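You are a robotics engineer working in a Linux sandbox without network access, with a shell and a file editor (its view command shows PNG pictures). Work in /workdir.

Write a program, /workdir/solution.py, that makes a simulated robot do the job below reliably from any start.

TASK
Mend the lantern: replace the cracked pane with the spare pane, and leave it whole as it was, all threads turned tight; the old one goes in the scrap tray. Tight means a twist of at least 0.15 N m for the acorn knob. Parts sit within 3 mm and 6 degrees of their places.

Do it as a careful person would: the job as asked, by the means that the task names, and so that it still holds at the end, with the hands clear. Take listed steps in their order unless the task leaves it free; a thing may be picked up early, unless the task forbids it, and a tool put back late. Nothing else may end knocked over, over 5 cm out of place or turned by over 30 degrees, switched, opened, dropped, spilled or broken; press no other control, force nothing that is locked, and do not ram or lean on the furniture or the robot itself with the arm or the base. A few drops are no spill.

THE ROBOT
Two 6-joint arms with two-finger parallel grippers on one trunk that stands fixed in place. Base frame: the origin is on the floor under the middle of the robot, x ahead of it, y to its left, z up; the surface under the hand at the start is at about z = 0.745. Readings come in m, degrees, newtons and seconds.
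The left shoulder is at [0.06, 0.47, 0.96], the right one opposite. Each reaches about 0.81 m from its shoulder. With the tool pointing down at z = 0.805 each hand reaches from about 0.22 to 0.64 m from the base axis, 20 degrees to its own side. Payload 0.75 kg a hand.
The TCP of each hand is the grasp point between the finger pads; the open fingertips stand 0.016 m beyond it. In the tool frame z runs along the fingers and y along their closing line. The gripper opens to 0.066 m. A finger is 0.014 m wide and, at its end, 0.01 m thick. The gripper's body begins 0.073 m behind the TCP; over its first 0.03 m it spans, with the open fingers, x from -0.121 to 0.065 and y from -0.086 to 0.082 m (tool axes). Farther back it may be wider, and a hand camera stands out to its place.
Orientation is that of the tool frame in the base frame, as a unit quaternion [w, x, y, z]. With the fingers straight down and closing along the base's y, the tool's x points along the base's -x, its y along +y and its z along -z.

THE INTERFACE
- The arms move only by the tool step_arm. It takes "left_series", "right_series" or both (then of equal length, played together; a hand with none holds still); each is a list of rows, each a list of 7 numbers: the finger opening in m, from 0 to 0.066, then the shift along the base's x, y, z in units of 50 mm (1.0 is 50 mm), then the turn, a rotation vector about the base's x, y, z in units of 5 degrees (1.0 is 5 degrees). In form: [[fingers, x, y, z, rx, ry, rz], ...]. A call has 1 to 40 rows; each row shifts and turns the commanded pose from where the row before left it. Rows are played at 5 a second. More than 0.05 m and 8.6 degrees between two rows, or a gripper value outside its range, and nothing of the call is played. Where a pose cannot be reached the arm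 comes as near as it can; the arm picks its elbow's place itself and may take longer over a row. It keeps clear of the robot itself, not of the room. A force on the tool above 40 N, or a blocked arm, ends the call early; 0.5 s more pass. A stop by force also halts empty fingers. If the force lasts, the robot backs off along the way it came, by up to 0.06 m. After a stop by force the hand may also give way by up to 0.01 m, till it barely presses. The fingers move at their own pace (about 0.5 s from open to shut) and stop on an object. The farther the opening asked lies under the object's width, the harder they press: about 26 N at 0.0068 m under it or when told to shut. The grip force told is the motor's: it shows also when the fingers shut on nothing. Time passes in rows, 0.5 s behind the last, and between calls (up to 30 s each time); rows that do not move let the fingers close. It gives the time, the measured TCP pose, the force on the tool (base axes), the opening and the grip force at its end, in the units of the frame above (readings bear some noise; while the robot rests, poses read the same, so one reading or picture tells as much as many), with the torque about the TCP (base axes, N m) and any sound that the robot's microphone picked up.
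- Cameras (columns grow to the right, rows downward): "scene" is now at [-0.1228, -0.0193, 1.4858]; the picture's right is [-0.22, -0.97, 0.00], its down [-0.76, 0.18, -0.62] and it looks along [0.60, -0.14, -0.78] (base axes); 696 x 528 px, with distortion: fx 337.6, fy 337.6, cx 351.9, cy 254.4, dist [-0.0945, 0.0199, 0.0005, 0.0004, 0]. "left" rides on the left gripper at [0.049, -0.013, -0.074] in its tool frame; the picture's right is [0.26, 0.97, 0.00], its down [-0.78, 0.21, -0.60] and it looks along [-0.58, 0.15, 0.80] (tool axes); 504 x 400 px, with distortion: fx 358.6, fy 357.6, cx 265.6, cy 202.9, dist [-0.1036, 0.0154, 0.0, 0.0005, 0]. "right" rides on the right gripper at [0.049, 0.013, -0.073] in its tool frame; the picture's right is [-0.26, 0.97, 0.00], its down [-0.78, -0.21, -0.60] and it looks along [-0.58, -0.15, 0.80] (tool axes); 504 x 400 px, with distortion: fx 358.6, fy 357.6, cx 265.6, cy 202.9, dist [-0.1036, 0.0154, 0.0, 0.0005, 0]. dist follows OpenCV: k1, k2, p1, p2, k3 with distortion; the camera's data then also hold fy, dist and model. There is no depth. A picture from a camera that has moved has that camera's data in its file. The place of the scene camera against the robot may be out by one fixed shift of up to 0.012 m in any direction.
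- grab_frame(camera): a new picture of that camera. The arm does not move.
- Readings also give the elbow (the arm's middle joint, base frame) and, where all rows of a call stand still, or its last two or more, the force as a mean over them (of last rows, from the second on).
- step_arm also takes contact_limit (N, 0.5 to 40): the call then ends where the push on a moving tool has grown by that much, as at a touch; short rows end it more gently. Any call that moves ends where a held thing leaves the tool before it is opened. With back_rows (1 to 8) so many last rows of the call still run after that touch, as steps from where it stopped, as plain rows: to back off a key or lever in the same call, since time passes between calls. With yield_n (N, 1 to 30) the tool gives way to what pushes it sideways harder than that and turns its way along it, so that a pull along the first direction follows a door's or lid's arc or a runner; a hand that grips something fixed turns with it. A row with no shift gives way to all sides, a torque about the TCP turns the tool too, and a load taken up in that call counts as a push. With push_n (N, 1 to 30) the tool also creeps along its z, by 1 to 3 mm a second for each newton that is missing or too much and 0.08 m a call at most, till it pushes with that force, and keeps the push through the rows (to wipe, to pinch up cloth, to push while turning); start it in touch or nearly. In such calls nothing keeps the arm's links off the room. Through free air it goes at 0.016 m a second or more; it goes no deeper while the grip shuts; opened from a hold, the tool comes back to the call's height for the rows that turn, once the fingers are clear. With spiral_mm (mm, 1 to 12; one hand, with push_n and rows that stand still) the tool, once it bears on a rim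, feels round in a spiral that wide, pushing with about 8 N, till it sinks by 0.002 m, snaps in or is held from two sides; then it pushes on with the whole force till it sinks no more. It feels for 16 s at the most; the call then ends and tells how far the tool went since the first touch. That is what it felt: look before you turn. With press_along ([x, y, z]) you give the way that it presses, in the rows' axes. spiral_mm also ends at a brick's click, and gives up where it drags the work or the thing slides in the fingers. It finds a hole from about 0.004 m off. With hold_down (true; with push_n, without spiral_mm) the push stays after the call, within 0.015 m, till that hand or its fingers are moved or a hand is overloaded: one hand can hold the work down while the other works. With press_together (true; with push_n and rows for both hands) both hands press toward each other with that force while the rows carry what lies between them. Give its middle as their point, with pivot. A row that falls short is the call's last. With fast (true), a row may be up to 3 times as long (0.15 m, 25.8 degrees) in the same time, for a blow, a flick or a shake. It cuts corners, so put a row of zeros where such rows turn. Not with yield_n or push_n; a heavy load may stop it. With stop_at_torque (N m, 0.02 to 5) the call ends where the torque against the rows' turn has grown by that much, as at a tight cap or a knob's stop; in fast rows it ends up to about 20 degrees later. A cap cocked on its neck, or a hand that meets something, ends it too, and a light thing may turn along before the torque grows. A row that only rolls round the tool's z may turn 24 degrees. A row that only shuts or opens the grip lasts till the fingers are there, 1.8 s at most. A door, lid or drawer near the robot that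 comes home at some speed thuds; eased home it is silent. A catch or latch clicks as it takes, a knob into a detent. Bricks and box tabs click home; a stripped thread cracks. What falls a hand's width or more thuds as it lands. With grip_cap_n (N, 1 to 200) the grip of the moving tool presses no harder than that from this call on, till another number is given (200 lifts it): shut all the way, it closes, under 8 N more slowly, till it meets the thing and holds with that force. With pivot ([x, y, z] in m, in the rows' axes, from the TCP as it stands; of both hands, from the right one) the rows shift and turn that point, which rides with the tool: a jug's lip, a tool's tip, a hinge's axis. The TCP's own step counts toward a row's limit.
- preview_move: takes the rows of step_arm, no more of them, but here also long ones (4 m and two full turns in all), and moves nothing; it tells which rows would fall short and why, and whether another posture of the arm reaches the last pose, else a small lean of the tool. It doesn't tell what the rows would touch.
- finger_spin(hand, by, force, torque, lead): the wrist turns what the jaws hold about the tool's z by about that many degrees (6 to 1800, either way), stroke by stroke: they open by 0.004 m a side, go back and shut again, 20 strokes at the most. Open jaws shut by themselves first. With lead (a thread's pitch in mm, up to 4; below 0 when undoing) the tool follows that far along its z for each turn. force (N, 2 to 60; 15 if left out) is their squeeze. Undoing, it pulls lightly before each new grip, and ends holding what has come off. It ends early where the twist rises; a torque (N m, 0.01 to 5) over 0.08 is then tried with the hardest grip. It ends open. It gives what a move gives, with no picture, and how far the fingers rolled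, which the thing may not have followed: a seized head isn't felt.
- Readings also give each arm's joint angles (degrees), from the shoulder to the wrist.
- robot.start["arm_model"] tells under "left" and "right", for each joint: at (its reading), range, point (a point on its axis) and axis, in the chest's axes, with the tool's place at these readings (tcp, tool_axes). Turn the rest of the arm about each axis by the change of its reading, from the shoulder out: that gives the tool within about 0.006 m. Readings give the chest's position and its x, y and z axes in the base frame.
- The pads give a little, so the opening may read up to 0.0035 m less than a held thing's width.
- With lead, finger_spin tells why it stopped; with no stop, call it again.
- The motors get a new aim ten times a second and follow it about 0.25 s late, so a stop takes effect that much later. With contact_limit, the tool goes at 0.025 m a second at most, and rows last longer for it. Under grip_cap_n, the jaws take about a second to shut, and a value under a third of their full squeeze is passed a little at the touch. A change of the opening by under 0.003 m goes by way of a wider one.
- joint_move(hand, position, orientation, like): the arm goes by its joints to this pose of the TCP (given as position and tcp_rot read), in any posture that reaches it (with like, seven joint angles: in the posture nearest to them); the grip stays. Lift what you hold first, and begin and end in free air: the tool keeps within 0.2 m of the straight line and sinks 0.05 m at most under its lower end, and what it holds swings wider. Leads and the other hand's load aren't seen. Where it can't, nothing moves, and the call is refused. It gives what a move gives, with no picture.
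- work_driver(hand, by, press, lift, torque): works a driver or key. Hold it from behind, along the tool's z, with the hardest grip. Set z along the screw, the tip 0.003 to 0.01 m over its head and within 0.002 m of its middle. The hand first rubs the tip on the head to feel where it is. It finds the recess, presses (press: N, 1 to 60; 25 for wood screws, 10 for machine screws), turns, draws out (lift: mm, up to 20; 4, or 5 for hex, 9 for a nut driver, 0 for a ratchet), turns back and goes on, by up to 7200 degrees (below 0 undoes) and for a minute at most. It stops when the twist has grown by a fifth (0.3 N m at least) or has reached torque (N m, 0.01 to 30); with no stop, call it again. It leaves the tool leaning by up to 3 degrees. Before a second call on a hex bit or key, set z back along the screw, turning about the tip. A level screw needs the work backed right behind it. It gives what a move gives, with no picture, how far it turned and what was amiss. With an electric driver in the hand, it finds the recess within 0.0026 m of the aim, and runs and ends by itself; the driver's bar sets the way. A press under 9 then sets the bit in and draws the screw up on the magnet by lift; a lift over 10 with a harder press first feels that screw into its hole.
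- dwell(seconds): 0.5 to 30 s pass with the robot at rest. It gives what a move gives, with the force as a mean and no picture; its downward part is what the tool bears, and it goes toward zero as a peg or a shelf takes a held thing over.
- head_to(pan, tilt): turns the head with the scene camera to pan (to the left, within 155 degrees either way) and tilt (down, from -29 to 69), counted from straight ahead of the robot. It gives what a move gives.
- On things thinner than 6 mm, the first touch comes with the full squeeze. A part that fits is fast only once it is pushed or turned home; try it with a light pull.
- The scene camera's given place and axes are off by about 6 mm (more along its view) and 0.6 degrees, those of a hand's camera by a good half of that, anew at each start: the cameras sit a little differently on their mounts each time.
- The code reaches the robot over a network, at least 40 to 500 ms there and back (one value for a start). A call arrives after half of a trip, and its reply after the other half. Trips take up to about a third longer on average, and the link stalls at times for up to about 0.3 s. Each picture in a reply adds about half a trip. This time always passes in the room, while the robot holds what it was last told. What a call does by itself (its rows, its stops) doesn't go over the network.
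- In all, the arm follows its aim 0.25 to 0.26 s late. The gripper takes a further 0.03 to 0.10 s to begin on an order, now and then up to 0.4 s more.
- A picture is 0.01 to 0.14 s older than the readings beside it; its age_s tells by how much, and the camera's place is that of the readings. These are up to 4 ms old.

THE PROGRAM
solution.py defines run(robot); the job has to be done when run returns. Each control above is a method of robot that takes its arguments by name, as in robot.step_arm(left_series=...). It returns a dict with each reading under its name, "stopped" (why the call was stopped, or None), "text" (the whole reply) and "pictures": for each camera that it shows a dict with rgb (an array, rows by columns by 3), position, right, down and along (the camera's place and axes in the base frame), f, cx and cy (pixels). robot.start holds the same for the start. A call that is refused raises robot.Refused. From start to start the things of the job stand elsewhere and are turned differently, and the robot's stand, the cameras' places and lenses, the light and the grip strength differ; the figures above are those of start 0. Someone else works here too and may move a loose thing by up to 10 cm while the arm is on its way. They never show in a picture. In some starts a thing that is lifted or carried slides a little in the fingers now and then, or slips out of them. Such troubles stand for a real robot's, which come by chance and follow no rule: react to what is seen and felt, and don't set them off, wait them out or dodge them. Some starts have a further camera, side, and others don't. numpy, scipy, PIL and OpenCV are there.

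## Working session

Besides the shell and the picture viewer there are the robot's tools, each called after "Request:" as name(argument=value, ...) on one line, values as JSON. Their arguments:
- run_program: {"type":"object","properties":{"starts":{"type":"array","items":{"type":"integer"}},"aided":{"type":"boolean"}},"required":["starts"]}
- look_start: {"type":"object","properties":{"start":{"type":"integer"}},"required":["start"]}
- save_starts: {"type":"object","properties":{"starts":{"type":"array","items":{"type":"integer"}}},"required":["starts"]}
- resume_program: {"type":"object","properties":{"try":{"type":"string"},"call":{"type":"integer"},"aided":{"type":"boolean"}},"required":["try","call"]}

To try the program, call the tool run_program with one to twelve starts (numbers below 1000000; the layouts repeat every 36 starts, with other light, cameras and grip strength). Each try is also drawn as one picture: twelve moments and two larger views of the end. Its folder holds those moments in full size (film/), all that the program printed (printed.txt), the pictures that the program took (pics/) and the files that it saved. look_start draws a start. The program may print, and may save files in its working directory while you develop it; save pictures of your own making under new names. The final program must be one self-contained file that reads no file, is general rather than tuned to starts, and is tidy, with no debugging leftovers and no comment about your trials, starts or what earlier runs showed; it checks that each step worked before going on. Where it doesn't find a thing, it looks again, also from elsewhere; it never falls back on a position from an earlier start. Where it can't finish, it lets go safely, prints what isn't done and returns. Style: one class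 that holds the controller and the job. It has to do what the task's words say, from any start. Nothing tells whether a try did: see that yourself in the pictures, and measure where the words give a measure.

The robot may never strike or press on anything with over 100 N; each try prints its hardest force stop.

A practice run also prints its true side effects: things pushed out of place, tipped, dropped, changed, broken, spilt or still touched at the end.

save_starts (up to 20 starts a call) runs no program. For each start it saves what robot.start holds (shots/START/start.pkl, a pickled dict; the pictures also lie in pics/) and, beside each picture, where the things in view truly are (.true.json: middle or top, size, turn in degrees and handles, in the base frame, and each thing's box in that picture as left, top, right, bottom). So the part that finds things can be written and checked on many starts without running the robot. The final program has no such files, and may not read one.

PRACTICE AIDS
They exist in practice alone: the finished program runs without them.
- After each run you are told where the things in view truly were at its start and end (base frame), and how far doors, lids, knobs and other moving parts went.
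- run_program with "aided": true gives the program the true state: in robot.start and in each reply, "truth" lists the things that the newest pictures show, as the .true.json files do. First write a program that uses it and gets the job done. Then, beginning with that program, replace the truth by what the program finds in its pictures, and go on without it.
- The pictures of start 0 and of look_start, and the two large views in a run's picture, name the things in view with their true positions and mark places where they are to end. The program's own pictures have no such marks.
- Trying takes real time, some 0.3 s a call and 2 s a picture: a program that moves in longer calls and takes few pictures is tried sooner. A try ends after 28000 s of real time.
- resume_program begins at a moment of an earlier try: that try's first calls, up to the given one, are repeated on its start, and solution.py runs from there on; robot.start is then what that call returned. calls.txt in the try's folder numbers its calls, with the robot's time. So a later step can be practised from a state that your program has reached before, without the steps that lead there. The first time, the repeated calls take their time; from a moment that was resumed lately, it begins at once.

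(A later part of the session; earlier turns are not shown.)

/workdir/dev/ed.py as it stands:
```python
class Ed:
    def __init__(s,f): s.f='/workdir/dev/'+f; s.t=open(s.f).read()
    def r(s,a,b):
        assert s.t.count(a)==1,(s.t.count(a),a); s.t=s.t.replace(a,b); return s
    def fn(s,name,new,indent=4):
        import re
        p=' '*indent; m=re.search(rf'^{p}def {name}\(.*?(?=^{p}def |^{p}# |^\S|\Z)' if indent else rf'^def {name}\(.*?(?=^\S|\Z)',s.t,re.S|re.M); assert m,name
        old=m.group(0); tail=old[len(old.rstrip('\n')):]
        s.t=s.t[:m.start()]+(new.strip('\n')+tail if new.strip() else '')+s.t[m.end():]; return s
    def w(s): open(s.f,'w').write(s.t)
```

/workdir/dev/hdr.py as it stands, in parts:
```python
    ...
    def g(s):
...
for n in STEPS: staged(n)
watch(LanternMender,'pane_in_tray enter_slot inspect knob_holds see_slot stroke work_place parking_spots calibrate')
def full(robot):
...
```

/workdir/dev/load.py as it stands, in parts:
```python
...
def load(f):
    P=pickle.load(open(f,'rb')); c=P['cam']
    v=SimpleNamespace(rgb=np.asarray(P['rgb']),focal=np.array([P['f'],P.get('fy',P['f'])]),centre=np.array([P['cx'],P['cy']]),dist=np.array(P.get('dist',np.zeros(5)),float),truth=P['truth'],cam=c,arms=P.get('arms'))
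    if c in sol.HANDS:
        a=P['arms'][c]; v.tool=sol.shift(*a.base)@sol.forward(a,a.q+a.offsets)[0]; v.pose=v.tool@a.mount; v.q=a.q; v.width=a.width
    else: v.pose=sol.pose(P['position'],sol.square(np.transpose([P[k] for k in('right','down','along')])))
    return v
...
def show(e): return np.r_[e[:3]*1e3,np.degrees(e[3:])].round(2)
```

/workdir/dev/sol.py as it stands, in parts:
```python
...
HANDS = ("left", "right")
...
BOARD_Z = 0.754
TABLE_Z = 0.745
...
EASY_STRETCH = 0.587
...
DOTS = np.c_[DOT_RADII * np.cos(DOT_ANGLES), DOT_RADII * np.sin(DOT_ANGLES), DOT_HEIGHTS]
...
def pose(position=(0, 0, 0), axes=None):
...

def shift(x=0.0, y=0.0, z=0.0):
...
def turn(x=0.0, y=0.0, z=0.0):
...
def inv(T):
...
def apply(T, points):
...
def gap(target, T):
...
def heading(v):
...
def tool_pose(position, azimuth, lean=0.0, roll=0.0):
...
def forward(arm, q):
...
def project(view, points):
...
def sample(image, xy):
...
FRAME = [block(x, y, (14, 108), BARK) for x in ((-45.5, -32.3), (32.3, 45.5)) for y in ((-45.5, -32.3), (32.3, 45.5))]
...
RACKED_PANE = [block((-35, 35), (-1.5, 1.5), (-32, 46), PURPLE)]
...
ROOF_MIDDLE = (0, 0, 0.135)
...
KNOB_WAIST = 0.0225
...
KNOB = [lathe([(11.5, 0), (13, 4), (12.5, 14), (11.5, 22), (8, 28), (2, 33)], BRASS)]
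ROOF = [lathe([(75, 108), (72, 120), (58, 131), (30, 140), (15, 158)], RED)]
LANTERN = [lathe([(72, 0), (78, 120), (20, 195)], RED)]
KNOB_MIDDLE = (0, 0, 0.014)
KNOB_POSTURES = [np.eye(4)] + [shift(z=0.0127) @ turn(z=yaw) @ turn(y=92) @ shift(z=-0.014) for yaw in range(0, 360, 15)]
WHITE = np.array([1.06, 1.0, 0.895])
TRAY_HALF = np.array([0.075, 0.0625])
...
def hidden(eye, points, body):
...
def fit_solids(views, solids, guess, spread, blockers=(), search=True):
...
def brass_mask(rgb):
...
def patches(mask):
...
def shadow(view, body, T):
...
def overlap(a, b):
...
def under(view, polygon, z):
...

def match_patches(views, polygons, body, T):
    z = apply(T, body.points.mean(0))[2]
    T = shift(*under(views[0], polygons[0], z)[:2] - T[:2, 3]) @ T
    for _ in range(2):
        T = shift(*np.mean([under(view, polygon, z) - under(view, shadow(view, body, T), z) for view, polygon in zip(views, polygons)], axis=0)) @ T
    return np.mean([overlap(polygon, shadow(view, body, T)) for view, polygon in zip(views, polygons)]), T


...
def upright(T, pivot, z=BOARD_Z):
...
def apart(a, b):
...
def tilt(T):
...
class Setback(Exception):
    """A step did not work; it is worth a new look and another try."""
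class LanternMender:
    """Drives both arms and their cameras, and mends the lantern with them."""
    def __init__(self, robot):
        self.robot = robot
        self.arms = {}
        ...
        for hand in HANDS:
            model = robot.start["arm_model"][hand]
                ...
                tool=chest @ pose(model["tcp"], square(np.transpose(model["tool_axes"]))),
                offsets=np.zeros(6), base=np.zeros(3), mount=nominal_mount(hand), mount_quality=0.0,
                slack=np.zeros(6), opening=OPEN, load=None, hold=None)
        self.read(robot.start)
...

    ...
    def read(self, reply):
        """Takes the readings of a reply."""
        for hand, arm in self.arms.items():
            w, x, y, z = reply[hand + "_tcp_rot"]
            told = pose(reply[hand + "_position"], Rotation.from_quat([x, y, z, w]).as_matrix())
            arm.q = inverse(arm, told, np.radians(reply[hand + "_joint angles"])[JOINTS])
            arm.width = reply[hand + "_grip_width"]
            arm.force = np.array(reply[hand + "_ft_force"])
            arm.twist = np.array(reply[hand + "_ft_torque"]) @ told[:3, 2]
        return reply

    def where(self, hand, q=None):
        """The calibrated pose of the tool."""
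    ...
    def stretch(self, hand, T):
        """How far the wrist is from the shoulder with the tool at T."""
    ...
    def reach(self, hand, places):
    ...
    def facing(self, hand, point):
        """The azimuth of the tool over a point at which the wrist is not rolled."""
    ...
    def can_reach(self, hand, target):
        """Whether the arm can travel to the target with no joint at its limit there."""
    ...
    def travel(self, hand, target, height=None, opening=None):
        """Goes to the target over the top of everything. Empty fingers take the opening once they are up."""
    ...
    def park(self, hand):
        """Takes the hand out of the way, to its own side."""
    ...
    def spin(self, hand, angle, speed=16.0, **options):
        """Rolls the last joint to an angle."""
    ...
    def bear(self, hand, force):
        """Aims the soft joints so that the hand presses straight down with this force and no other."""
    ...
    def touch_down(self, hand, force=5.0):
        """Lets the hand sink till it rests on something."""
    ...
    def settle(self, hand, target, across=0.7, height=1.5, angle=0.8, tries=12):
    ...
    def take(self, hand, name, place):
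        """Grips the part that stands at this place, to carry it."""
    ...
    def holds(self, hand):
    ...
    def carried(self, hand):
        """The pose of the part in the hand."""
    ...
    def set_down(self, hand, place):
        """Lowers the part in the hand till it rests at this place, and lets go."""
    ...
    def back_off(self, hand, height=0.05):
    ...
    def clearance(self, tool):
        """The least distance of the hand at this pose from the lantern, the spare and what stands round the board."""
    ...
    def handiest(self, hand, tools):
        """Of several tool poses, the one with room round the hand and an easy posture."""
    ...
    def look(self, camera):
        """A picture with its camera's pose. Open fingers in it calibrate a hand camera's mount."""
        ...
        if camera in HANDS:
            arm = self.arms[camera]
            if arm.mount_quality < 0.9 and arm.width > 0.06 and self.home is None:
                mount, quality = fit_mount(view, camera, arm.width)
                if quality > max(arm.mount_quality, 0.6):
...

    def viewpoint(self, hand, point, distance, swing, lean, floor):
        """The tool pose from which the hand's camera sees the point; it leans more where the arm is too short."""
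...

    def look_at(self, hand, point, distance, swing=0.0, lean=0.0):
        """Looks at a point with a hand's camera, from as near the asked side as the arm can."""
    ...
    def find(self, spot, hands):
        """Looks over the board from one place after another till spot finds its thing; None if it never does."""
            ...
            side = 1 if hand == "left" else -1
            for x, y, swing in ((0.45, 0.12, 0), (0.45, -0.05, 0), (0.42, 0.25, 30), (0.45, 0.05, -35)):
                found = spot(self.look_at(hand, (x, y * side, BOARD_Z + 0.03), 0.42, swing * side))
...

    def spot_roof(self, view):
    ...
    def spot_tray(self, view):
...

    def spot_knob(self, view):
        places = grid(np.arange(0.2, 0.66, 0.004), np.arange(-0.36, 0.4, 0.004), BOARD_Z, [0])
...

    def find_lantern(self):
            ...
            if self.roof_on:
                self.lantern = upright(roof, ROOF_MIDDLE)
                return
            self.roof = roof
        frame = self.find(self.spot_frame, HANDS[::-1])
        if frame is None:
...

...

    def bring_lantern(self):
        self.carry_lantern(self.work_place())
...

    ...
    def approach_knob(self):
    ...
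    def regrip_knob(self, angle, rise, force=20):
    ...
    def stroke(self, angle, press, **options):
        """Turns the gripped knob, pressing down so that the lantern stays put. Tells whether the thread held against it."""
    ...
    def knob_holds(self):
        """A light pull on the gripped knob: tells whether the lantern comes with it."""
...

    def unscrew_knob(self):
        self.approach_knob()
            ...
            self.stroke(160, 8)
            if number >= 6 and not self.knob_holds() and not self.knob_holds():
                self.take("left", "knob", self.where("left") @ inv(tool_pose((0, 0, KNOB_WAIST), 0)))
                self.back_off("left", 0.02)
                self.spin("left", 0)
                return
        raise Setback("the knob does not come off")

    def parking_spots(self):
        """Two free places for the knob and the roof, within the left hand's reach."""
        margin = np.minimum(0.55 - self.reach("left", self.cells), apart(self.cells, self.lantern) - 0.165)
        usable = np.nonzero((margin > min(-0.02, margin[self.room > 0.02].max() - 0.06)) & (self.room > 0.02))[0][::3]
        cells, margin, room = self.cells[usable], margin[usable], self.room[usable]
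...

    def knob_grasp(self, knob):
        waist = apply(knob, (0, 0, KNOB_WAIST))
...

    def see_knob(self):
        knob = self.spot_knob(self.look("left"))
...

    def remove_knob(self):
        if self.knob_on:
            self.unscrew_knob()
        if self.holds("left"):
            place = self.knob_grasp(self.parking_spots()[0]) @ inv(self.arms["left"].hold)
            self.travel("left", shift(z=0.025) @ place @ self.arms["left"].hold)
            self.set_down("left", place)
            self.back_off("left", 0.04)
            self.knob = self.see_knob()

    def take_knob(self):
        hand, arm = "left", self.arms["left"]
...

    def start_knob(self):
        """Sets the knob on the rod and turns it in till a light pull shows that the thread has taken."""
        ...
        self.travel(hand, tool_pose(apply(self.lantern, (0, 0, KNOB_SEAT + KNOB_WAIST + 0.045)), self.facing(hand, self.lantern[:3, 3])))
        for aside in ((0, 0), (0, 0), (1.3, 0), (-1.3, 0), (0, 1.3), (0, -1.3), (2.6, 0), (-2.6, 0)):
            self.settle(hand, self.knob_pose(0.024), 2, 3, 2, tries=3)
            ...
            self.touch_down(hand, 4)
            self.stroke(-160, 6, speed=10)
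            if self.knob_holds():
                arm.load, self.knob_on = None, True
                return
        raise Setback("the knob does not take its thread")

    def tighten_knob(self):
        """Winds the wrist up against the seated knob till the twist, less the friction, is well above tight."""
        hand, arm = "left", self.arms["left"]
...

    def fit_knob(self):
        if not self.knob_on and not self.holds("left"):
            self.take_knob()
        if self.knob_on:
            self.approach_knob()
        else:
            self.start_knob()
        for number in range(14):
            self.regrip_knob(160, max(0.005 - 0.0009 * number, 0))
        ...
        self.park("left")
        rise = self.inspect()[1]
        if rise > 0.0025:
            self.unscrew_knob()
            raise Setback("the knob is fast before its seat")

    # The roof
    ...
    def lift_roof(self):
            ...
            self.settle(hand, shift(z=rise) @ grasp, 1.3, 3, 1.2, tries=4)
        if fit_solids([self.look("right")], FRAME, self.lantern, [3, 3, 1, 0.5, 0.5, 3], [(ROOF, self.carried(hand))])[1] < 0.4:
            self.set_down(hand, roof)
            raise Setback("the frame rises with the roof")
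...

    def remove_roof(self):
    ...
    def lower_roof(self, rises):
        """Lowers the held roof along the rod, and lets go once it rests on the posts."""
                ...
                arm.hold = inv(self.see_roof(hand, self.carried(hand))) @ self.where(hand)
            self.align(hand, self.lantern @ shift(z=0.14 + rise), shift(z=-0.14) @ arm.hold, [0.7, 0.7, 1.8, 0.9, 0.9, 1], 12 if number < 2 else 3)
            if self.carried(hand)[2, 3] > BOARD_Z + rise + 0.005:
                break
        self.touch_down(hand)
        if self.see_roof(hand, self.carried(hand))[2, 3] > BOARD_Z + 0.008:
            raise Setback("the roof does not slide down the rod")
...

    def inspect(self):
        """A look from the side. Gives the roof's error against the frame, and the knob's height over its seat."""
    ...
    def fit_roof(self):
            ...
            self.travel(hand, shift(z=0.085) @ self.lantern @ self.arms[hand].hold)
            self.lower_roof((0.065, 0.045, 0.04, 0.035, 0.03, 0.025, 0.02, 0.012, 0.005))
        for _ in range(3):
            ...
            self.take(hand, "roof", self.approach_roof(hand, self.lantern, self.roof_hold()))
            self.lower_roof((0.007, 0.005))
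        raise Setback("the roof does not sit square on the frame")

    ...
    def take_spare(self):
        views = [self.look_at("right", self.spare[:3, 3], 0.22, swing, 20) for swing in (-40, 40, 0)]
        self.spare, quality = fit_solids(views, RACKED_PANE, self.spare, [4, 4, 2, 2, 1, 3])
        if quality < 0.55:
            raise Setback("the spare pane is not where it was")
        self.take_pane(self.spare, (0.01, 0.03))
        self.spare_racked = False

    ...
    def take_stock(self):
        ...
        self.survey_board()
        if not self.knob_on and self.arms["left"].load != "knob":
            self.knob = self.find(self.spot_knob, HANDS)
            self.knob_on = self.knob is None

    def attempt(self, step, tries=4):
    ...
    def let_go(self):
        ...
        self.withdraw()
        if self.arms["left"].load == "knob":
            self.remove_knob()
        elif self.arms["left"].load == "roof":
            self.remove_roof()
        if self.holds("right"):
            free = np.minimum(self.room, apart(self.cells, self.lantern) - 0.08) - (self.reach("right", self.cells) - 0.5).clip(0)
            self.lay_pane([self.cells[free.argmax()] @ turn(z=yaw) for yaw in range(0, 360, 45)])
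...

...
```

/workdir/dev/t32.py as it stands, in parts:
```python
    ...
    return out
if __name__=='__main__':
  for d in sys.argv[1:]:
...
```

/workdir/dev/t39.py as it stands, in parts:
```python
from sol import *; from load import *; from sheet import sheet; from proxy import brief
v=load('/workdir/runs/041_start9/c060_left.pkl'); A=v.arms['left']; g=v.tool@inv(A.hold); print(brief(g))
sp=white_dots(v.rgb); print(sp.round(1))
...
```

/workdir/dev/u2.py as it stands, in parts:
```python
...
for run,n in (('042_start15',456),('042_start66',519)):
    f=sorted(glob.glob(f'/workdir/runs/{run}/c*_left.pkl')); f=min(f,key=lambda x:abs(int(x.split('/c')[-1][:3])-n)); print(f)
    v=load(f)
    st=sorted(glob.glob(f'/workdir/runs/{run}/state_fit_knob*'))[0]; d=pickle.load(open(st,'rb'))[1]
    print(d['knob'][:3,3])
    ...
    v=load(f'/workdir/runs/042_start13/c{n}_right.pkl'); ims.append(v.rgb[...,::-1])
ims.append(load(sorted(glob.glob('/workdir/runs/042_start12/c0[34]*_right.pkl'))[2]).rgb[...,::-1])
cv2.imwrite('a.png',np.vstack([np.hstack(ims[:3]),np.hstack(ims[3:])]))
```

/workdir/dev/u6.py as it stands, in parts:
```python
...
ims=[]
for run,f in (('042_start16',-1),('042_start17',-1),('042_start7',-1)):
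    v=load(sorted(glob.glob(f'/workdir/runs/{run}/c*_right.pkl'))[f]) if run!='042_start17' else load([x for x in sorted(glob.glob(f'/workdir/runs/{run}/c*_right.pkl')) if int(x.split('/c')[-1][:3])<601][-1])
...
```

```bash
cd /workdir/dev; cat > e.py <<'E'
from ed import Ed
t=Ed('top.py')
t.r('KNOB_MIDDLE = (0, 0, 0.014)\n','KNOB_MIDDLE = (0, 0, 0.014)\nKNOB_LEANS = (-32, 48)\n')
t.w()
c=Ed('cls.py')
c.r('mount_quality=0.0,\n','mount_quality=0.0, gain=np.ones(3),\n')
c.r('''            arm = self.arms[camera]
            if arm.mount_quality''','''            arm = self.arms[camera]
            view.rgb = np.clip(view.rgb * arm.gain + 0.5, 0, 255).astype(np.uint8)
            if arm.mount_quality''')
c.r('''    def viewpoint(self''','''    def balance(self, view, roof):
        """Lessens the colour cast of a hand's camera, by the white dots of the roof."""
        colours = sample(view.rgb, project(view, apply(inv(view.pose) @ roof, DOTS))[None])[0] + 1
        white = np.median(colours[colours[:, 1] > 0.7 * colours[:, 1].max()], axis=0)
        self.arms[view.hand].gain *= np.clip(WHITE * white[1] / white, 0.8, 1.25) ** 0.5

    def viewpoint(self''')
c.r('''                    self.lantern = upright(roof, ROOF_MIDDLE)
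            self.park(hand)
        hands =''','''                    self.lantern = upright(roof, ROOF_MIDDLE)
                    self.balance(view, roof)
            self.park(hand)
        hands =''')
c.r('((0.45, 0.12, 0), (0.45, -0.05, 0), (0.42, 0.25, 30), (0.45, 0.05, -35))','((0.45, 0.12, 0), (0.45, -0.05, 0), (0.33, 0.2, 30), (0.45, 0.28, 30), (0.33, 0.02, -20), (0.52, 0.1, -35))')
c.fn('spot_knob','''
    def see_knob(self, views, guesses):
        """The knob's pose, from the guess that suits the views best; None where it is not seen."""
        middle, seen = apply(guesses[0], KNOB_MIDDLE), []
        for view in views:
            near = [polygon for polygon in patches(brass_mask(view.rgb)) if np.linalg.norm(under(view, polygon, middle[2]) - middle) < 0.03]
            seen += [(view, max(near, key=cv2.contourArea))] if near else []
        if not seen:
            return None
        score, knob = max((match_patches(seen, KNOB[0], guess) for guess in guesses), key=lambda fit: fit[0])
        return pose(fit_solids(views, KNOB, knob, [2, 2, 1, 1, 1, 0.1])[0][:3, 3], knob[:3, :3]) if score > 0.55 else None

    def study_knob(self, hand, place):
        """Looks from several sides at what may be the knob, to tell whether it stands or lies."""
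        views = [self.look_at(hand, (*place[:2, 3], BOARD_Z), 0.25, swing) for swing in (-40, 40, 0)]
        return self.see_knob(views, [shift(*place[:2, 3], z) @ T for z in (BOARD_Z, TABLE_Z) for T in KNOB_POSTURES])

    def spot_knob(self, view):
        others = [(LANTERN[0], self.lantern)] + ([] if self.roof_on or self.roof is None else [(ROOF[0], self.roof)])
        for polygon in patches(brass_mask(view.rgb)):
            score, place = max((match_patches([(view, polygon)], KNOB[0], shift(z=BOARD_Z) @ T) for T in KNOB_POSTURES[::2]), key=lambda fit: fit[0])
            behind = any(hidden(apply(inv(T), view.pose[:3, 3]), apply(inv(T) @ place, [KNOB_MIDDLE]), body)[0] for body, T in others)
            knob = self.study_knob(view.hand, place) if score > 0.48 and not behind and min(self.reach(hand, place) for hand in HANDS) < 0.75 else None
            if knob is not None:
                return knob
        return None

    def knob_on_rod(self):
        """Tells by a look from the side whether the knob is on top of the lantern."""
        hand = min(HANDS, key=lambda hand: self.reach(hand, self.lantern))
        view = self.look_at(hand, apply(self.lantern, (0, 0, 0.14)), 0.22, 0, 35)
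        self.park(hand)
        roof = self.spot_roof(view)
        points = apply(inv(view.pose) @ (self.lantern if roof is None else roof), KNOB[0].points * 0.3 + (0, 0, 0.178))
        return sample(brass_mask(view.rgb), project(view, points)[None]).mean() > 0.4
''')
c.r('''    def unscrew_knob(self):''','''    def lift_knob(self):
        """Takes the gripped knob off the rod if two pulls show that it is free. Tells whether it was."""
        if self.knob_holds() or self.knob_holds():
            return False
        self.take("left", "knob", self.where("left") @ inv(tool_pose((0, 0, KNOB_WAIST), 0)))
        self.back_off("left", 0.02)
        self.spin("left", 0)
        return True

    def unscrew_knob(self):''')
c.r('''            if number >= 6 and not self.knob_holds() and not self.knob_holds():
                self.take("left", "knob", self.where("left") @ inv(tool_pose((0, 0, KNOB_WAIST), 0)))
                self.back_off("left", 0.02)
                self.spin("left", 0)
                return
''','''            if number >= 6 and self.lift_knob():
                return
''')
c.r('''    def parking_spots(self):
        """Two free places for the knob and the roof, within the left hand's reach."""
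        margin = np.minimum(0.55 - self.reach("left", self.cells), apart(self.cells, self.lantern) - 0.165)
''','''    def parking_spots(self, hand="left"):
        """Two free places for the knob and the roof, within reach of this hand and of the left one."""
        margin = np.min([0.55 - self.reach("left", self.cells), 0.58 - self.reach(hand, self.cells), apart(self.cells, self.lantern) - 0.165], axis=0)
''')
c.fn('knob_grasp','''
    def knob_grasp(self, hand, knob):
        """A grasp from above. On a lying knob it leans toward the tip if there is room, so that the hand can stand it up."""
        if tilt(knob) < 45:
            waist = apply(knob, (0, 0, KNOB_WAIST))
            return self.handiest(hand, [tool_pose(waist, self.facing(hand, waist) + swing) for swing in range(-135, 136, 15)])
        for leans in (KNOB_LEANS, (0, 0)):
            grasp = self.handiest(hand, [tool_pose(apply(knob, KNOB_MIDDLE), heading(knob[:, 2]) + about, lean) @ shift(-0.003, 0, -0.007) for about, lean in zip((180, 0), leans)])
            if self.clearance(grasp) > 0.005 and self.stretch(hand, grasp) < EASY_STRETCH and self.can_reach(hand, grasp):
                break
        return grasp
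''')
# drop the old one-view see_knob (the second of that name)
i=c.t.rindex('    def see_knob(self):'); j=c.t.index('    def remove_knob'); c.t=c.t[:i]+c.t[j:]
c.fn('remove_knob','')
c.fn('take_knob','''
    def take_knob(self, hand):
        """Grips the loose knob and lifts it."""
        arm, hold = self.arms[hand], inv(self.knob) @ self.knob_grasp(hand, self.knob)
        self.travel(hand, shift(z=0.045) @ self.knob @ hold, opening=0.05)
        for rise in (0.025, 0.0):
            yaws = (0,) if tilt(self.knob) < 45 else (0, -7, 7, -14, 14)
            knob = self.see_knob([self.look(hand)], [turn(z=yaw) @ self.knob for yaw in yaws])
            if knob is None or apart(knob, self.knob) > 0.015:
                raise Setback("the knob has moved")
            self.knob = knob
            self.settle(hand, shift(z=rise) @ knob @ hold, 0.7 + 40 * rise, 1.5 + 60 * rise)
        self.take(hand, "knob", self.knob)
        x, _, z = inv(arm.hold)[:3, 3]
        arm.hold = inv(pose((x, 0, z), inv(arm.hold)[:3, :3]))
        self.knob = None
        self.back_off(hand, 0.03)

    def put_knob(self, hand):
        """Puts the held knob on a free spot: upright if the hand can lean far enough for that, else on its side."""
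        hold, spot = self.arms[hand].hold, self.parking_spots(hand)[0][:3, 3]
        lean = np.degrees(np.arctan2(-hold[2, 0], -hold[2, 2]))
        tools = [tool_pose(spot, self.facing(hand, spot) + swing, np.clip(lean, *KNOB_LEANS) * (abs(lean) < 72)) for swing in range(-135, 136, 15)]
        rise = shift(z=BOARD_Z - apply(tools[0] @ inv(hold), KNOB[0].points)[:, 2].min())
        place = self.handiest(hand, [rise @ tool for tool in tools]) @ inv(hold)
        self.travel(hand, shift(z=0.025) @ place @ hold)
        self.set_down(hand, place)
        self.back_off(hand, 0.04)
        self.knob = self.study_knob(hand, place)
        self.park(hand)

    def stand_knob(self):
        """Sees to it that the knob stands upright where the left hand can take it."""
        for _ in range(4):
            for hand in HANDS:
                if self.arms[hand].load == "knob":
                    self.put_knob(hand)
            if self.knob is None:
                raise Setback("the knob was not found")
            near = self.reach("left", self.knob) < EASY_STRETCH
            if near and tilt(self.knob) < 45:
                return
            self.take_knob("left" if near else "right")
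        raise Setback("the knob does not stand up")

    def remove_knob(self):
        if self.knob_on:
            self.unscrew_knob()
        self.stand_knob()
''')
c.r('((0, 0), (0, 0), (1.3, 0), (-1.3, 0), (0, 1.3), (0, -1.3), (2.6, 0), (-2.6, 0))','((0, 0), (0, 0), (1.3, 0), (-1.3, 0), (0, 1.3), (0, -1.3))')
c.r('''            self.stroke(-160, 6, speed=10)
            if self.knob_holds():
                arm.load, self.knob_on = None, True
                return
''','''            arm.load, self.knob_on = None, True
            self.stroke(-160, 6, speed=10)
            if self.knob_holds() or self.knob_holds():
                return
            arm.load, self.knob_on = "knob", False
''')
c.r('''        if not self.knob_on and not self.holds("left"):
            self.take_knob()
        if self.knob_on:
            self.approach_knob()
        else:
            self.start_knob()
''','''        if self.knob_on:
            self.approach_knob()
            self.regrip_knob(160, 0.003)
            self.lift_knob()
        if not self.knob_on:
            self.stand_knob()
            self.take_knob("left")
            self.start_knob()
''')
c.r('''        rise = self.inspect()[1]
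        if rise > 0.0025:
            self.unscrew_knob()
            raise Setback("the knob is fast before its seat")
''','''        error, rise = self.inspect()
        if rise > 0.0025 or abs(error[5]) > 5.5:
            self.remove_knob()
            self.fit_roof()
            raise Setback("the knob or the roof was not in its seat")
''')
c.r('''        if fit_solids([self.look("right")], FRAME, self.lantern, [3, 3, 1, 0.5, 0.5, 3], [(ROOF, self.carried(hand))])[1] < 0.4:
''','''        view, lifted = self.look("right"), self.carried(hand)
        down, up = (fit_solids([view], FRAME, T, [3, 3, 1, 0.5, 0.5, 3], [(ROOF, lifted)])[1] for T in (self.lantern, lifted))
        if up > max(down, 0.3):
''')
c.r('''[0.7, 0.7, 1.8, 0.9, 0.9, 1], 12 if number < 2 else 3)
            if self.carried(hand)[2, 3] > BOARD_Z + rise + 0.005:
                break
        self.touch_down(hand)
''','''[0.7, 0.7, 1.8, 0.9, 0.9, 1], 12 if number < 2 else 4)
            if self.carried(hand)[2, 3] > BOARD_Z + rise + 0.005:
                self.touch_down(hand)
                break
        self.bear(hand, 0)
''')
c.r('0.02, 0.012, 0.005))','0.02, 0.012, 0.006, 0.002))').r('self.lower_roof((0.007, 0.005))','self.lower_roof((0.007, 0.005, 0.002))')
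c.r('''for swing in (-40, 40, 0)]
        self.spare, quality = fit_solids(views, RACKED_PANE, self.spare, [4, 4, 2, 2, 1, 3])
        if quality < 0.55:
            raise Setback("the spare pane is not where it was")
''','''for swing in (-40, 20, -10)]
        views = [view for view in views if fit_solids([view], RACKED_PANE, self.spare, [4, 4, 2, 2, 1, 3])[1] > 0.6]
        if not views:
            raise Setback("the spare pane is not where it was")
        self.spare, _ = fit_solids(views, RACKED_PANE, self.spare, [4, 4, 2, 2, 1, 3])
''')
c.r('''        if not self.knob_on and self.arms["left"].load != "knob":
            self.knob = self.find(self.spot_knob, HANDS)
            self.knob_on = self.knob is None
''','''        if all(arm.load != "knob" for arm in self.arms.values()):
            self.knob_on = self.roof_on and self.knob_on_rod()
            self.knob = None if self.knob_on else self.find(self.spot_knob, HANDS)
''')
c.r('''        if self.arms["left"].load == "knob":
            self.remove_knob()
        elif self.arms["left"].load == "roof":
            self.remove_roof()
        if self.holds("right"):
''','''        for hand, arm in self.arms.items():
            if arm.load == "knob":
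                self.put_knob(hand)
        if self.arms["left"].load == "roof":
            self.remove_roof()
        if self.holds("right"):
''')
c.w()
t=Ed('top.py')
t.fn('match_patches','''
def match_patches(seen, body, T):
    z = apply(T, body.points.mean(0))[2]
    T = shift(*under(*seen[0], z)[:2] - T[:2, 3]) @ T
    for _ in range(2):
        T = shift(*np.mean([under(view, polygon, z) - under(view, shadow(view, body, T), z) for view, polygon in seen], axis=0)) @ T
    return np.mean([overlap(polygon, shadow(view, body, T)) for view, polygon in seen]), T
''',0).w()
l=Ed('load.py'); l.r("v.q=a.q; v.width=a.width","v.q=a.q; v.width=a.width; v.hand=c; v.rgb=np.clip(v.rgb*getattr(a,'gain',1)+.5,0,255).astype(np.uint8)").w()
h=Ed('hdr.py'); h.r("'pane_in_tray enter_slot","'study_knob knob_on_rod knob_grasp pane_in_tray enter_slot").w()
E
python3 e.py; ./mk; cat > u8.py <<'E'
from load import *
from sol import *
def job(run,name):
    d=pickle.load(open(sorted(glob.glob(f'/workdir/runs/{run}/state_{name}*'))[0],'rb'))[1]; j=LanternMender.__new__(LanternMender); j.__dict__.update(d)
    for a in j.arms.values(): a.gain=getattr(a,'gain',np.ones(3))
    return j
if __name__=='__main__':
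    run='042_start12'; j=job(run,'bring_lantern'); g=lambda v:(setattr(v,'rgb',np.clip(v.rgb*j.arms[v.hand].gain+.5,0,255).astype(np.uint8)),v)[1]
    for f in sorted(glob.glob(f'/workdir/runs/{run}/c0[0-3]*_[lr]*.pkl'))[:12]:
        v=g(load(f)); r=j.spot_roof(v)
        if r is not None: j.balance(v,r); print(v.hand[0],j.arms[v.hand].gain.round(2),end=' ')
    print()
    for f in sorted(glob.glob(f'/workdir/runs/{run}/c0[45]*_[lr]*.pkl')):
        print(f[-13:-4],j.spot_tray(load(f)) is not None,j.spot_tray(g(load(f))) is not None,end=' | ')
    v=g(load(f'/workdir/runs/{run}/c280_right.pkl')); a=v.arms['left']; roof=shift(*a.base)@forward(a,a.q+a.offsets)[0]@inv(a.hold)
    print([fit_solids([v],FRAME,T,[3,3,1,.5,.5,3],[(ROOF,roof)])[1] for T in (upright(roof,ROOF_MIDDLE),roof)])
    # close views of the standing knob: old against new measure
    import top_v4 as old
    for run in ('042_start16','042_start17','042_start7','041_start8','041_start9','041_start10'):
        j=job(run,'fit_knob'); n0=int(sorted(glob.glob(f'/workdir/runs/{run}/state_fit_knob*'))[0].split('_')[-1][:-4])
        for f in [f for f in sorted(glob.glob(f'/workdir/runs/{run}/c*_left.pkl')) if int(f.split('/c')[-1][:3])>n0][:2]:
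            v=load(f); k=j.see_knob([v],[j.knob]); o,q=fit_solids([v],KNOB,j.knob,[3,3,1,1,1,.1])
            p=patches(brass_mask(v.rgb)); print(run,max(match_patches([(v,x)],KNOB[0],j.knob)[0] for x in p).round(2),None if k is None else show(gap(k,o))[:3],round(q,2))
E
python3 u8.py
```

```text
l [1.   1.   0.99] l [1.   1.   0.99] l [0.99 1.   0.99] l [0.99 1.   0.99] l [0.97 1.   0.99] l [0.98 1.   0.99] r [0.9  1.   1.03] r [0.89 1.   1.06] r [0.88 1.   1.06] r [0.87 1.   1.07] r [0.85 1.   1.06] r [0.85 1.   1.07] 
040_right False True | 043_right False True | 045_right False False | 047_right False True | 049_right False True | c052_left False False | c054_left False False | c056_left False False | c058_left False False | [np.float64(0.6445993031358885), np.float64(0.2625)]
042_start16 0.89 [ 0.02 -0.01 -0.02] 0.69
042_start16 0.9 [-0.06  0.02  0.06] 0.47
042_start17 0.9 [ 0.04  0.03 -0.03] 0.59
042_start17 0.9 [ 0.21  0.06 -0.26] 0.56
042_start7 0.89 [ 0.14  0.06 -0.16] 0.67
042_start7 0.9 [ 0.09 -0.01 -0.07] 0.6
041_start8 0.85 [ 0.    0.12 -0.14] 0.63
041_start8 0.86 [ 0.02  0.06 -0.05] 0.61
041_start9 0.85 [ 0.2  -0.11 -0.25] 0.46
041_start9 0.85 [ 0.13 -0.12 -0.19] 0.46
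041_start10 0.89 [-0.23  0.32  0.41] 0.56
041_start10 0.9 [ 0.15 -0.22 -0.29] 0.46
```

```bash
cd /workdir/dev; sed -i 's/colours\[:, 1\] > 0.7 \* colours/colours[:, 1] > 0.82 * colours/' cls.py; ./mk
```

```text
(no output)
```

Request:
run_program(starts=[14,12,13,15,66,18,19,20], aided=true)

```text
start 14: the program ran to its end; ended at 936 s after 573 calls; force stops 0; side effects: none; picture: runs/043_start14/film.png
truly, at the start (base frame, m): lantern frame middle [0.419, 0.078, 0.838], turned -61.0 degrees; spare pane middle [0.492, -0.172, 0.8], turned -90.0 degrees; green pane middle [0.453, 0.097, 0.814], turned 119.0 degrees; blue pane middle [0.4, 0.112, 0.814], turned -151.0 degrees; toadstool roof middle [0.419, 0.078, 0.887], turned -61.0 degrees; acorn knob middle [0.419, 0.078, 0.928], turned -61.0 degrees; cracked pane middle [0.385, 0.059, 0.814], turned -61.0 degrees; scrap tray top [0.374, -0.128, 0.758], turned -170.0 degrees; scrap tray middle [0.374, -0.128, 0.763], turned -170.0 degrees; lantern project board middle [0.456, -0.057, 0.756], turned -90.0 degrees; folded green t-shirt middle [0.457, 0.405, 0.776], turned -89.0 degrees; folded green t-shirt middle [0.467, 0.409, 0.755], turned -91.0 degrees
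truly, at the end (base frame, m): lantern frame middle [0.423, 0.079, 0.838], turned -68.0 degrees; spare pane middle [0.387, 0.064, 0.814], turned -68.0 degrees; green pane middle [0.459, 0.094, 0.814], turned 112.0 degrees; blue pane middle [0.407, 0.115, 0.814], turned -158.0 degrees; toadstool roof middle [0.423, 0.079, 0.887], turned -67.0 degrees; acorn knob middle [0.423, 0.079, 0.928], turned 139.0 degrees; cracked pane middle [0.378, -0.134, 0.759], turned -160.0 degrees; scrap tray top [0.373, -0.127, 0.758], turned -170.0 degrees; folded green t-shirt middle [0.457, 0.405, 0.776], turned -89.0 degrees; folded green t-shirt middle [0.467, 0.409, 0.755], turned -91.0 degrees; scrap tray middle [0.373, -0.127, 0.763], turned -170.0 degrees; purple t-shirt middle [0.481, -0.538, 0.783]; laundry tray middle [0.477, -0.53, 0.772], turned -90.0 degrees; lantern project board middle [0.455, -0.057, 0.756], turned -90.0 degrees

start 12: the program ran to its end; ended at 889 s after 582 calls; force stops 0; side effects: none; picture: runs/043_start12/film.png
truly, at the start (base frame, m): lantern frame middle [0.347, 0.011, 0.838], turned -97.0 degrees; spare pane middle [0.446, -0.101, 0.8], turned -93.0 degrees; blue pane middle [0.352, 0.049, 0.814], turned 173.0 degrees; toadstool roof middle [0.347, 0.011, 0.887], turned -97.0 degrees; acorn knob middle [0.347, 0.011, 0.928], turned -97.0 degrees; cracked pane middle [0.308, 0.016, 0.814], turned -97.0 degrees; scrap tray top [0.321, -0.159, 0.758], turned -93.0 degrees; scrap tray middle [0.321, -0.159, 0.763], turned -93.0 degrees; lantern project board middle [0.416, 0.015, 0.756], turned -93.0 degrees; folded green t-shirt middle [0.407, 0.455, 0.776], turned -89.0 degrees; folded green t-shirt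 middle [0.417, 0.459, 0.755], turned -91.0 degrees; purple t-shirt middle [0.431, -0.488, 0.783]; lantern leaflet middle [0.709, -0.26, 0.878], turned -90.0 degrees; laundry tray middle [0.427, -0.48, 0.772], turned -90.0 degrees
truly, at the end (base frame, m): lantern frame middle [0.346, 0.01, 0.838], turned -97.0 degrees; spare pane middle [0.308, 0.014, 0.814], turned -97.0 degrees; blue pane middle [0.351, 0.048, 0.814], turned 173.0 degrees; toadstool roof middle [0.346, 0.01, 0.887], turned -97.0 degrees; acorn knob middle [0.346, 0.01, 0.928], turned 145.0 degrees; cracked pane middle [0.309, -0.162, 0.759], turned -96.0 degrees; scrap tray top [0.32, -0.159, 0.758], turned -93.0 degrees; folded green t-shirt middle [0.407, 0.455, 0.776], turned -89.0 degrees; purple t-shirt middle [0.431, -0.488, 0.783]; scrap tray middle [0.32, -0.159, 0.763], turned -93.0 degrees; folded green t-shirt middle [0.417, 0.459, 0.755], turned -91.0 degrees; laundry tray middle [0.427, -0.48, 0.772], turned -90.0 degrees; sign letter a middle [0.287, 0.647, 0.751], turned -70.0 degrees; half moon middle [0.372, 0.653, 0.751], turned -65.0 degrees

start 13: the program ran to its end; ended at 1310 s after 740 calls; force stops 0; side effects: none; picture: runs/043_start13/film.png
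truly, at the start (base frame, m): lantern frame middle [0.431, 0.054, 0.838], turned -84.0 degrees; spare pane middle [0.501, -0.158, 0.8], turned -92.0 degrees; yellow pane middle [0.435, 0.015, 0.814], turned 6.0 degrees; green pane middle [0.469, 0.058, 0.814], turned 96.0 degrees; blue pane middle [0.427, 0.093, 0.814], turned -174.0 degrees; toadstool roof middle [0.431, 0.054, 0.887], turned -84.0 degrees; acorn knob middle [0.431, 0.054, 0.928], turned -84.0 degrees; cracked pane middle [0.392, 0.05, 0.814], turned -84.0 degrees; scrap tray top [0.378, -0.219, 0.758], turned -92.0 degrees; folded green t-shirt middle [0.457, 0.405, 0.776], turned -89.0 degrees; folded green t-shirt middle [0.467, 0.409, 0.755], turned -91.0 degrees; scrap tray middle [0.378, -0.219, 0.763], turned -92.0 degrees; lantern project board middle [0.469, -0.042, 0.756], turned -92.0 degrees
truly, at the end (base frame, m): lantern frame middle [0.438, 0.052, 0.838], turned -85.0 degrees; spare pane middle [0.399, 0.048, 0.814], turned -85.0 degrees; green pane middle [0.477, 0.056, 0.814], turned 95.0 degrees; blue pane middle [0.435, 0.091, 0.814], turned -175.0 degrees; toadstool roof middle [0.439, 0.052, 0.887], turned -85.0 degrees; acorn knob middle [0.438, 0.052, 0.928], turned 125.0 degrees; cracked pane middle [0.364, -0.22, 0.759], turned -92.0 degrees; scrap tray top [0.377, -0.219, 0.758], turned -92.0 degrees; scrap tray middle [0.377, -0.219, 0.763], turned -92.0 degrees; purple t-shirt middle [0.481, -0.538, 0.783]; laundry tray middle [0.477, -0.53, 0.772], turned -90.0 degrees; lantern project board middle [0.468, -0.042, 0.756], turned -92.0 degrees

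start 15: the program ran to its end; ended at 887 s after 601 calls; force stops 0; side effects: none; picture: runs/043_start15/film.png
truly, at the start (base frame, m): lantern frame middle [0.434, 0.069, 0.838], turned -115.0 degrees; spare pane middle [0.444, -0.12, 0.8], turned -91.0 degrees; yellow pane middle [0.418, 0.034, 0.814], turned -25.0 degrees; blue pane middle [0.45, 0.105, 0.814], turned 155.0 degrees; toadstool roof middle [0.434, 0.069, 0.887], turned -115.0 degrees; acorn knob middle [0.434, 0.069, 0.928], turned -115.0 degrees; cracked pane middle [0.398, 0.085, 0.814], turned -115.0 degrees; scrap tray top [0.321, -0.183, 0.758], turned -91.0 degrees; scrap tray middle [0.321, -0.183, 0.763], turned -91.0 degrees; lantern project board middle [0.409, -0.005, 0.756], turned -91.0 degrees; folded green t-shirt middle [0.407, 0.455, 0.776], turned -89.0 degrees; folded green t-shirt middle [0.417, 0.459, 0.755], turned -91.0 degrees
truly, at the end (base frame, m): lantern frame middle [0.439, 0.071, 0.838], turned -115.0 degrees; spare pane middle [0.403, 0.087, 0.814], turned -115.0 degrees; blue pane middle [0.455, 0.106, 0.814], turned 155.0 degrees; toadstool roof middle [0.438, 0.07, 0.887], turned -114.0 degrees; acorn knob middle [0.439, 0.071, 0.928], turned 100.0 degrees; cracked pane middle [0.317, -0.195, 0.759], turned 163.0 degrees; scrap tray top [0.321, -0.183, 0.758], turned -91.0 degrees; folded green t-shirt middle [0.407, 0.455, 0.776], turned -89.0 degrees; scrap tray middle [0.321, -0.183, 0.763], turned -91.0 degrees; purple t-shirt middle [0.431, -0.488, 0.783]; folded green t-shirt middle [0.417, 0.459, 0.755], turned -91.0 degrees; laundry tray middle [0.427, -0.48, 0.772], turned -90.0 degrees; sign letter a middle [0.287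, 0.647, 0.751], turned -70.0 degrees; half moon middle [0.372, 0.653, 0.751], turned -65.0 degrees; lantern project board middle [0.408, -0.004, 0.756], turned -91.0 degrees

start 66: the program ran to its end; ended at 978 s after 590 calls; force stops 0; side effects: none; picture: runs/043_start66/film.png
truly, at the start (base frame, m): lantern frame middle [0.526, 0.151, 0.838], turned -56.0 degrees; spare pane middle [0.554, -0.105, 0.8], turned -90.0 degrees; blue pane middle [0.504, 0.183, 0.814], turned -146.0 degrees; toadstool roof middle [0.526, 0.151, 0.887], turned -56.0 degrees; acorn knob middle [0.526, 0.151, 0.928], turned -56.0 degrees; cracked pane middle [0.493, 0.129, 0.814], turned -56.0 degrees; scrap tray top [0.436, -0.075, 0.758], turned -55.0 degrees; scrap tray middle [0.436, -0.075, 0.763], turned -55.0 degrees; lantern project board middle [0.517, 0.01, 0.756], turned -90.0 degrees; folded green t-shirt middle [0.507, 0.455, 0.776], turned -89.0 degrees; folded green t-shirt middle [0.517, 0.459, 0.755], turned -91.0 degrees
truly, at the end (base frame, m): lantern frame middle [0.531, 0.158, 0.838], turned -54.0 degrees; spare pane middle [0.499, 0.134, 0.814], turned -54.0 degrees; blue pane middle [0.508, 0.189, 0.814], turned -144.0 degrees; toadstool roof middle [0.531, 0.157, 0.887], turned -54.0 degrees; acorn knob middle [0.531, 0.158, 0.928], turned 162.0 degrees; cracked pane middle [0.43, -0.07, 0.759], turned -131.0 degrees; scrap tray top [0.435, -0.075, 0.758], turned -55.0 degrees; folded green t-shirt middle [0.507, 0.455, 0.776], turned -89.0 degrees; purple t-shirt middle [0.531, -0.488, 0.783]; folded green t-shirt middle [0.517, 0.459, 0.755], turned -91.0 degrees; laundry tray middle [0.527, -0.48, 0.772], turned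 -90.0 degrees; scrap tray middle [0.435, -0.075, 0.763], turned -55.0 degrees; sign letter a middle [0.387, 0.647, 0.751], turned -70.0 degrees

start 18: the program ran to its end; ended at 977 s after 629 calls; force stops 0; side effects: none; picture: runs/043_start18/film.png
truly, at the start (base frame, m): lantern frame middle [0.445, 0.092, 0.838], turned -115.0 degrees; spare pane middle [0.485, -0.168, 0.8], turned -89.0 degrees; yellow pane middle [0.428, 0.057, 0.814], turned -25.0 degrees; blue pane middle [0.462, 0.128, 0.814], turned 155.0 degrees; toadstool roof middle [0.445, 0.092, 0.887], turned -115.0 degrees; acorn knob middle [0.445, 0.092, 0.928], turned -115.0 degrees; cracked pane middle [0.41, 0.109, 0.814], turned -115.0 degrees; scrap tray top [0.365, -0.236, 0.758], turned -89.0 degrees; scrap tray middle [0.365, -0.236, 0.763], turned -89.0 degrees; lantern project board middle [0.446, -0.054, 0.756], turned -89.0 degrees; folded green t-shirt middle [0.457, 0.405, 0.776], turned -89.0 degrees; folded green t-shirt middle [0.467, 0.409, 0.755], turned -91.0 degrees
truly, at the end (base frame, m): lantern frame middle [0.448, 0.094, 0.838], turned -120.0 degrees; spare pane middle [0.414, 0.113, 0.814], turned -120.0 degrees; yellow pane middle [0.428, 0.06, 0.814], turned -30.0 degrees; blue pane middle [0.467, 0.128, 0.814], turned 150.0 degrees; toadstool roof middle [0.447, 0.093, 0.887], turned -119.0 degrees; acorn knob middle [0.448, 0.094, 0.928], turned 114.0 degrees; cracked pane middle [0.354, -0.238, 0.759], turned -93.0 degrees; scrap tray top [0.364, -0.235, 0.758], turned -89.0 degrees; scrap tray middle [0.364, -0.235, 0.763], turned -89.0 degrees; folded green t-shirt middle [0.457, 0.405, 0.776], turned -89.0 degrees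; folded green t-shirt middle [0.467, 0.409, 0.755], turned -91.0 degrees; purple t-shirt middle [0.481, -0.538, 0.783]; laundry tray middle [0.477, -0.53, 0.772], turned -90.0 degrees; sign letter a middle [0.337, 0.597, 0.751], turned -70.0 degrees; half moon middle [0.422, 0.603, 0.751], turned -65.0 degrees; lantern project board middle [0.446, -0.053, 0.756], turned -89.0 degrees

start 19: the program ran to its end; ended at 1022 s after 683 calls; force stops 0; side effects: none; picture: runs/043_start19/film.png
truly, at the start (base frame, m): lantern frame middle [0.374, 0.109, 0.838], turned -62.0 degrees; spare pane middle [0.444, -0.133, 0.8], turned -90.0 degrees; yellow pane middle [0.392, 0.074, 0.814], turned 28.0 degrees; blue pane middle [0.356, 0.143, 0.814], turned -152.0 degrees; toadstool roof middle [0.374, 0.109, 0.887], turned -62.0 degrees; acorn knob middle [0.374, 0.109, 0.928], turned -62.0 degrees; cracked pane middle [0.339, 0.091, 0.814], turned -62.0 degrees; scrap tray top [0.347, -0.142, 0.758], turned 80.0 degrees; scrap tray middle [0.347, -0.142, 0.763], turned 80.0 degrees; lantern project board middle [0.408, -0.018, 0.756], turned -90.0 degrees; folded green t-shirt middle [0.407, 0.455, 0.776], turned -89.0 degrees; folded green t-shirt middle [0.417, 0.459, 0.755], turned -91.0 degrees; lantern leaflet middle [0.714, -0.239, 0.878], turned -97.0 degrees
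truly, at the end (base frame, m): lantern frame middle [0.383, 0.111, 0.838], turned -68.0 degrees; blue pane middle [0.368, 0.147, 0.814], turned -158.0 degrees; toadstool roof middle [0.382, 0.11, 0.887], turned -68.0 degrees; acorn knob middle [0.383, 0.111, 0.928], turned 138.0 degrees; cracked pane middle [0.348, -0.157, 0.759], turned -166.0 degrees; scrap tray top [0.346, -0.141, 0.758], turned 80.0 degrees; purple t-shirt middle [0.431, -0.488, 0.783]; laundry tray middle [0.427, -0.48, 0.772], turned -90.0 degrees; scrap tray middle [0.346, -0.141, 0.763], turned 80.0 degrees; lantern project board middle [0.408, -0.017, 0.756], turned -90.0 degrees

start 20: the program ran to its end; ended at 898 s after 560 calls; force stops 0; side effects: none; picture: runs/043_start20/film.png
truly, at the start (base frame, m): lantern frame middle [0.428, 0.07, 0.838], turned -79.0 degrees; spare pane middle [0.477, -0.131, 0.8], turned -90.0 degrees; yellow pane middle [0.435, 0.032, 0.814], turned 11.0 degrees; blue pane middle [0.421, 0.109, 0.814], turned -169.0 degrees; toadstool roof middle [0.428, 0.07, 0.887], turned -79.0 degrees; acorn knob middle [0.428, 0.07, 0.928], turned -79.0 degrees; cracked pane middle [0.389, 0.063, 0.814], turned -79.0 degrees; scrap tray top [0.355, -0.195, 0.758], turned -90.0 degrees; scrap tray middle [0.355, -0.195, 0.763], turned -90.0 degrees; lantern project board middle [0.441, -0.016, 0.756], turned -90.0 degrees; folded green t-shirt middle [0.457, 0.405, 0.776], turned -89.0 degrees; folded green t-shirt middle [0.467, 0.409, 0.755], turned -91.0 degrees
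truly, at the end (base frame, m): lantern frame middle [0.436, 0.07, 0.838], turned -86.0 degrees; spare pane middle [0.397, 0.067, 0.814], turned -86.0 degrees; blue pane middle [0.433, 0.11, 0.814], turned -176.0 degrees; toadstool roof middle [0.435, 0.071, 0.887], turned -86.0 degrees; acorn knob middle [0.436, 0.07, 0.928], turned 131.0 degrees; cracked pane middle [0.346, -0.198, 0.759], turned -95.0 degrees; scrap tray top [0.354, -0.195, 0.758], turned -90.0 degrees; scrap tray middle [0.354, -0.195, 0.763], turned -90.0 degrees; folded green t-shirt middle [0.457, 0.405, 0.776], turned -89.0 degrees; purple t-shirt middle [0.481, -0.538, 0.783]; laundry tray middle [0.477, -0.53, 0.772], turned -90.0 degrees; lantern project board middle [0.44, -0.015, 0.756], turned -90.0 degrees
```

```bash
cd /workdir; dev/sm 043; python3 dev/u4.py 043
```

```text
--- 043_start12 ssur#0-41 blan#41-75 rkno#75-189 rroo#189-221 span#221-255 fpan#255-339 froo#339-398 fkno#398-560 rlan#560-582 
The lantern is mended.
--- 043_start13 ssur#0-44 blan#44-77 tsto#198-217 rkno#217-321 rroo#321-353 span#353-391 fpan#391-475 froo#475-543 tsto#551-576 fkno#576-722 rlan#722-740 
#191 356.7 L 2 grip_cap_n=200 p=390.7 32.4 966.5 F=6 -7 4 Tz=-0.04 w=0.0 gf=23 stopped in row 1 (left hand): the held thing left the tool; the commanded pose is now the measured one
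!! remove_knob #191 Setback('stopped in row 1 (left hand): the held thing left the tool; the commanded pose is now the measured one') @ play < grip < pinch < take < lift_knob < unscrew_knob < remove_k
remove knob: stopped in row 1 (left hand): the held thing left the tool; the commanded pose is now the measured one
!! fit_knob #545 Setback('the knob has moved') @ take_knob < fit_knob
The lantern is mended.
--- 043_start14 ssur#0-41 blan#41-73 rkno#73-185 rroo#185-216 span#216-257 fpan#257-355 froo#355-404 fkno#404-554 rlan#554-573 
The lantern is mended.
--- 043_start15 ssur#0-44 blan#44-74 rkno#74-193 rroo#193-226 span#226-260 fpan#260-334 froo#334-395 fkno#395-579 rlan#579-601 
The lantern is mended.
--- 043_start18 ssur#0-41 blan#41-77 rkno#77-223 rroo#223-257 span#257-289 fpan#289-379 tsto#393-420 froo#420-475 fkno#475-612 rlan#612-629 
!! fit_roof #387 Setback('the roof has moved') @ approach_roof < take_roof < fit_roof
The lantern is mended.
--- 043_start19 ssur#0-41 blan#41-76 rkno#76-195 rroo#195-230 span#230-266 fpan#266-422 froo#422-484 fkno#484-658 rlan#658-683 
  > enter_slot = False
The lantern is mended.
--- 043_start20 ssur#0-46 blan#46-81 rkno#81-202 rroo#202-229 span#229-263 fpan#263-360 froo#360-408 fkno#408-539 rlan#539-560 
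The lantern is mended.
--- 043_start66 ssur#0-41 blan#41-73 rkno#73-187 rroo#187-218 span#218-249 fpan#249-373 froo#373-426 fkno#426-565 rlan#565-590 
The lantern is mended.
043_start12
043_start13
043_start14 #61 cracked pane moved [-42. -21.   0.] #449 spare pane moved [  0.   0. -12.]
043_start15
043_start18
043_start19 #64 cracked pane moved [  1. -21.   0.] #674 spare pane moved [15. 10. -1.]
043_start20
043_start66 #61 cracked pane moved [-91. -18.   0.]
```

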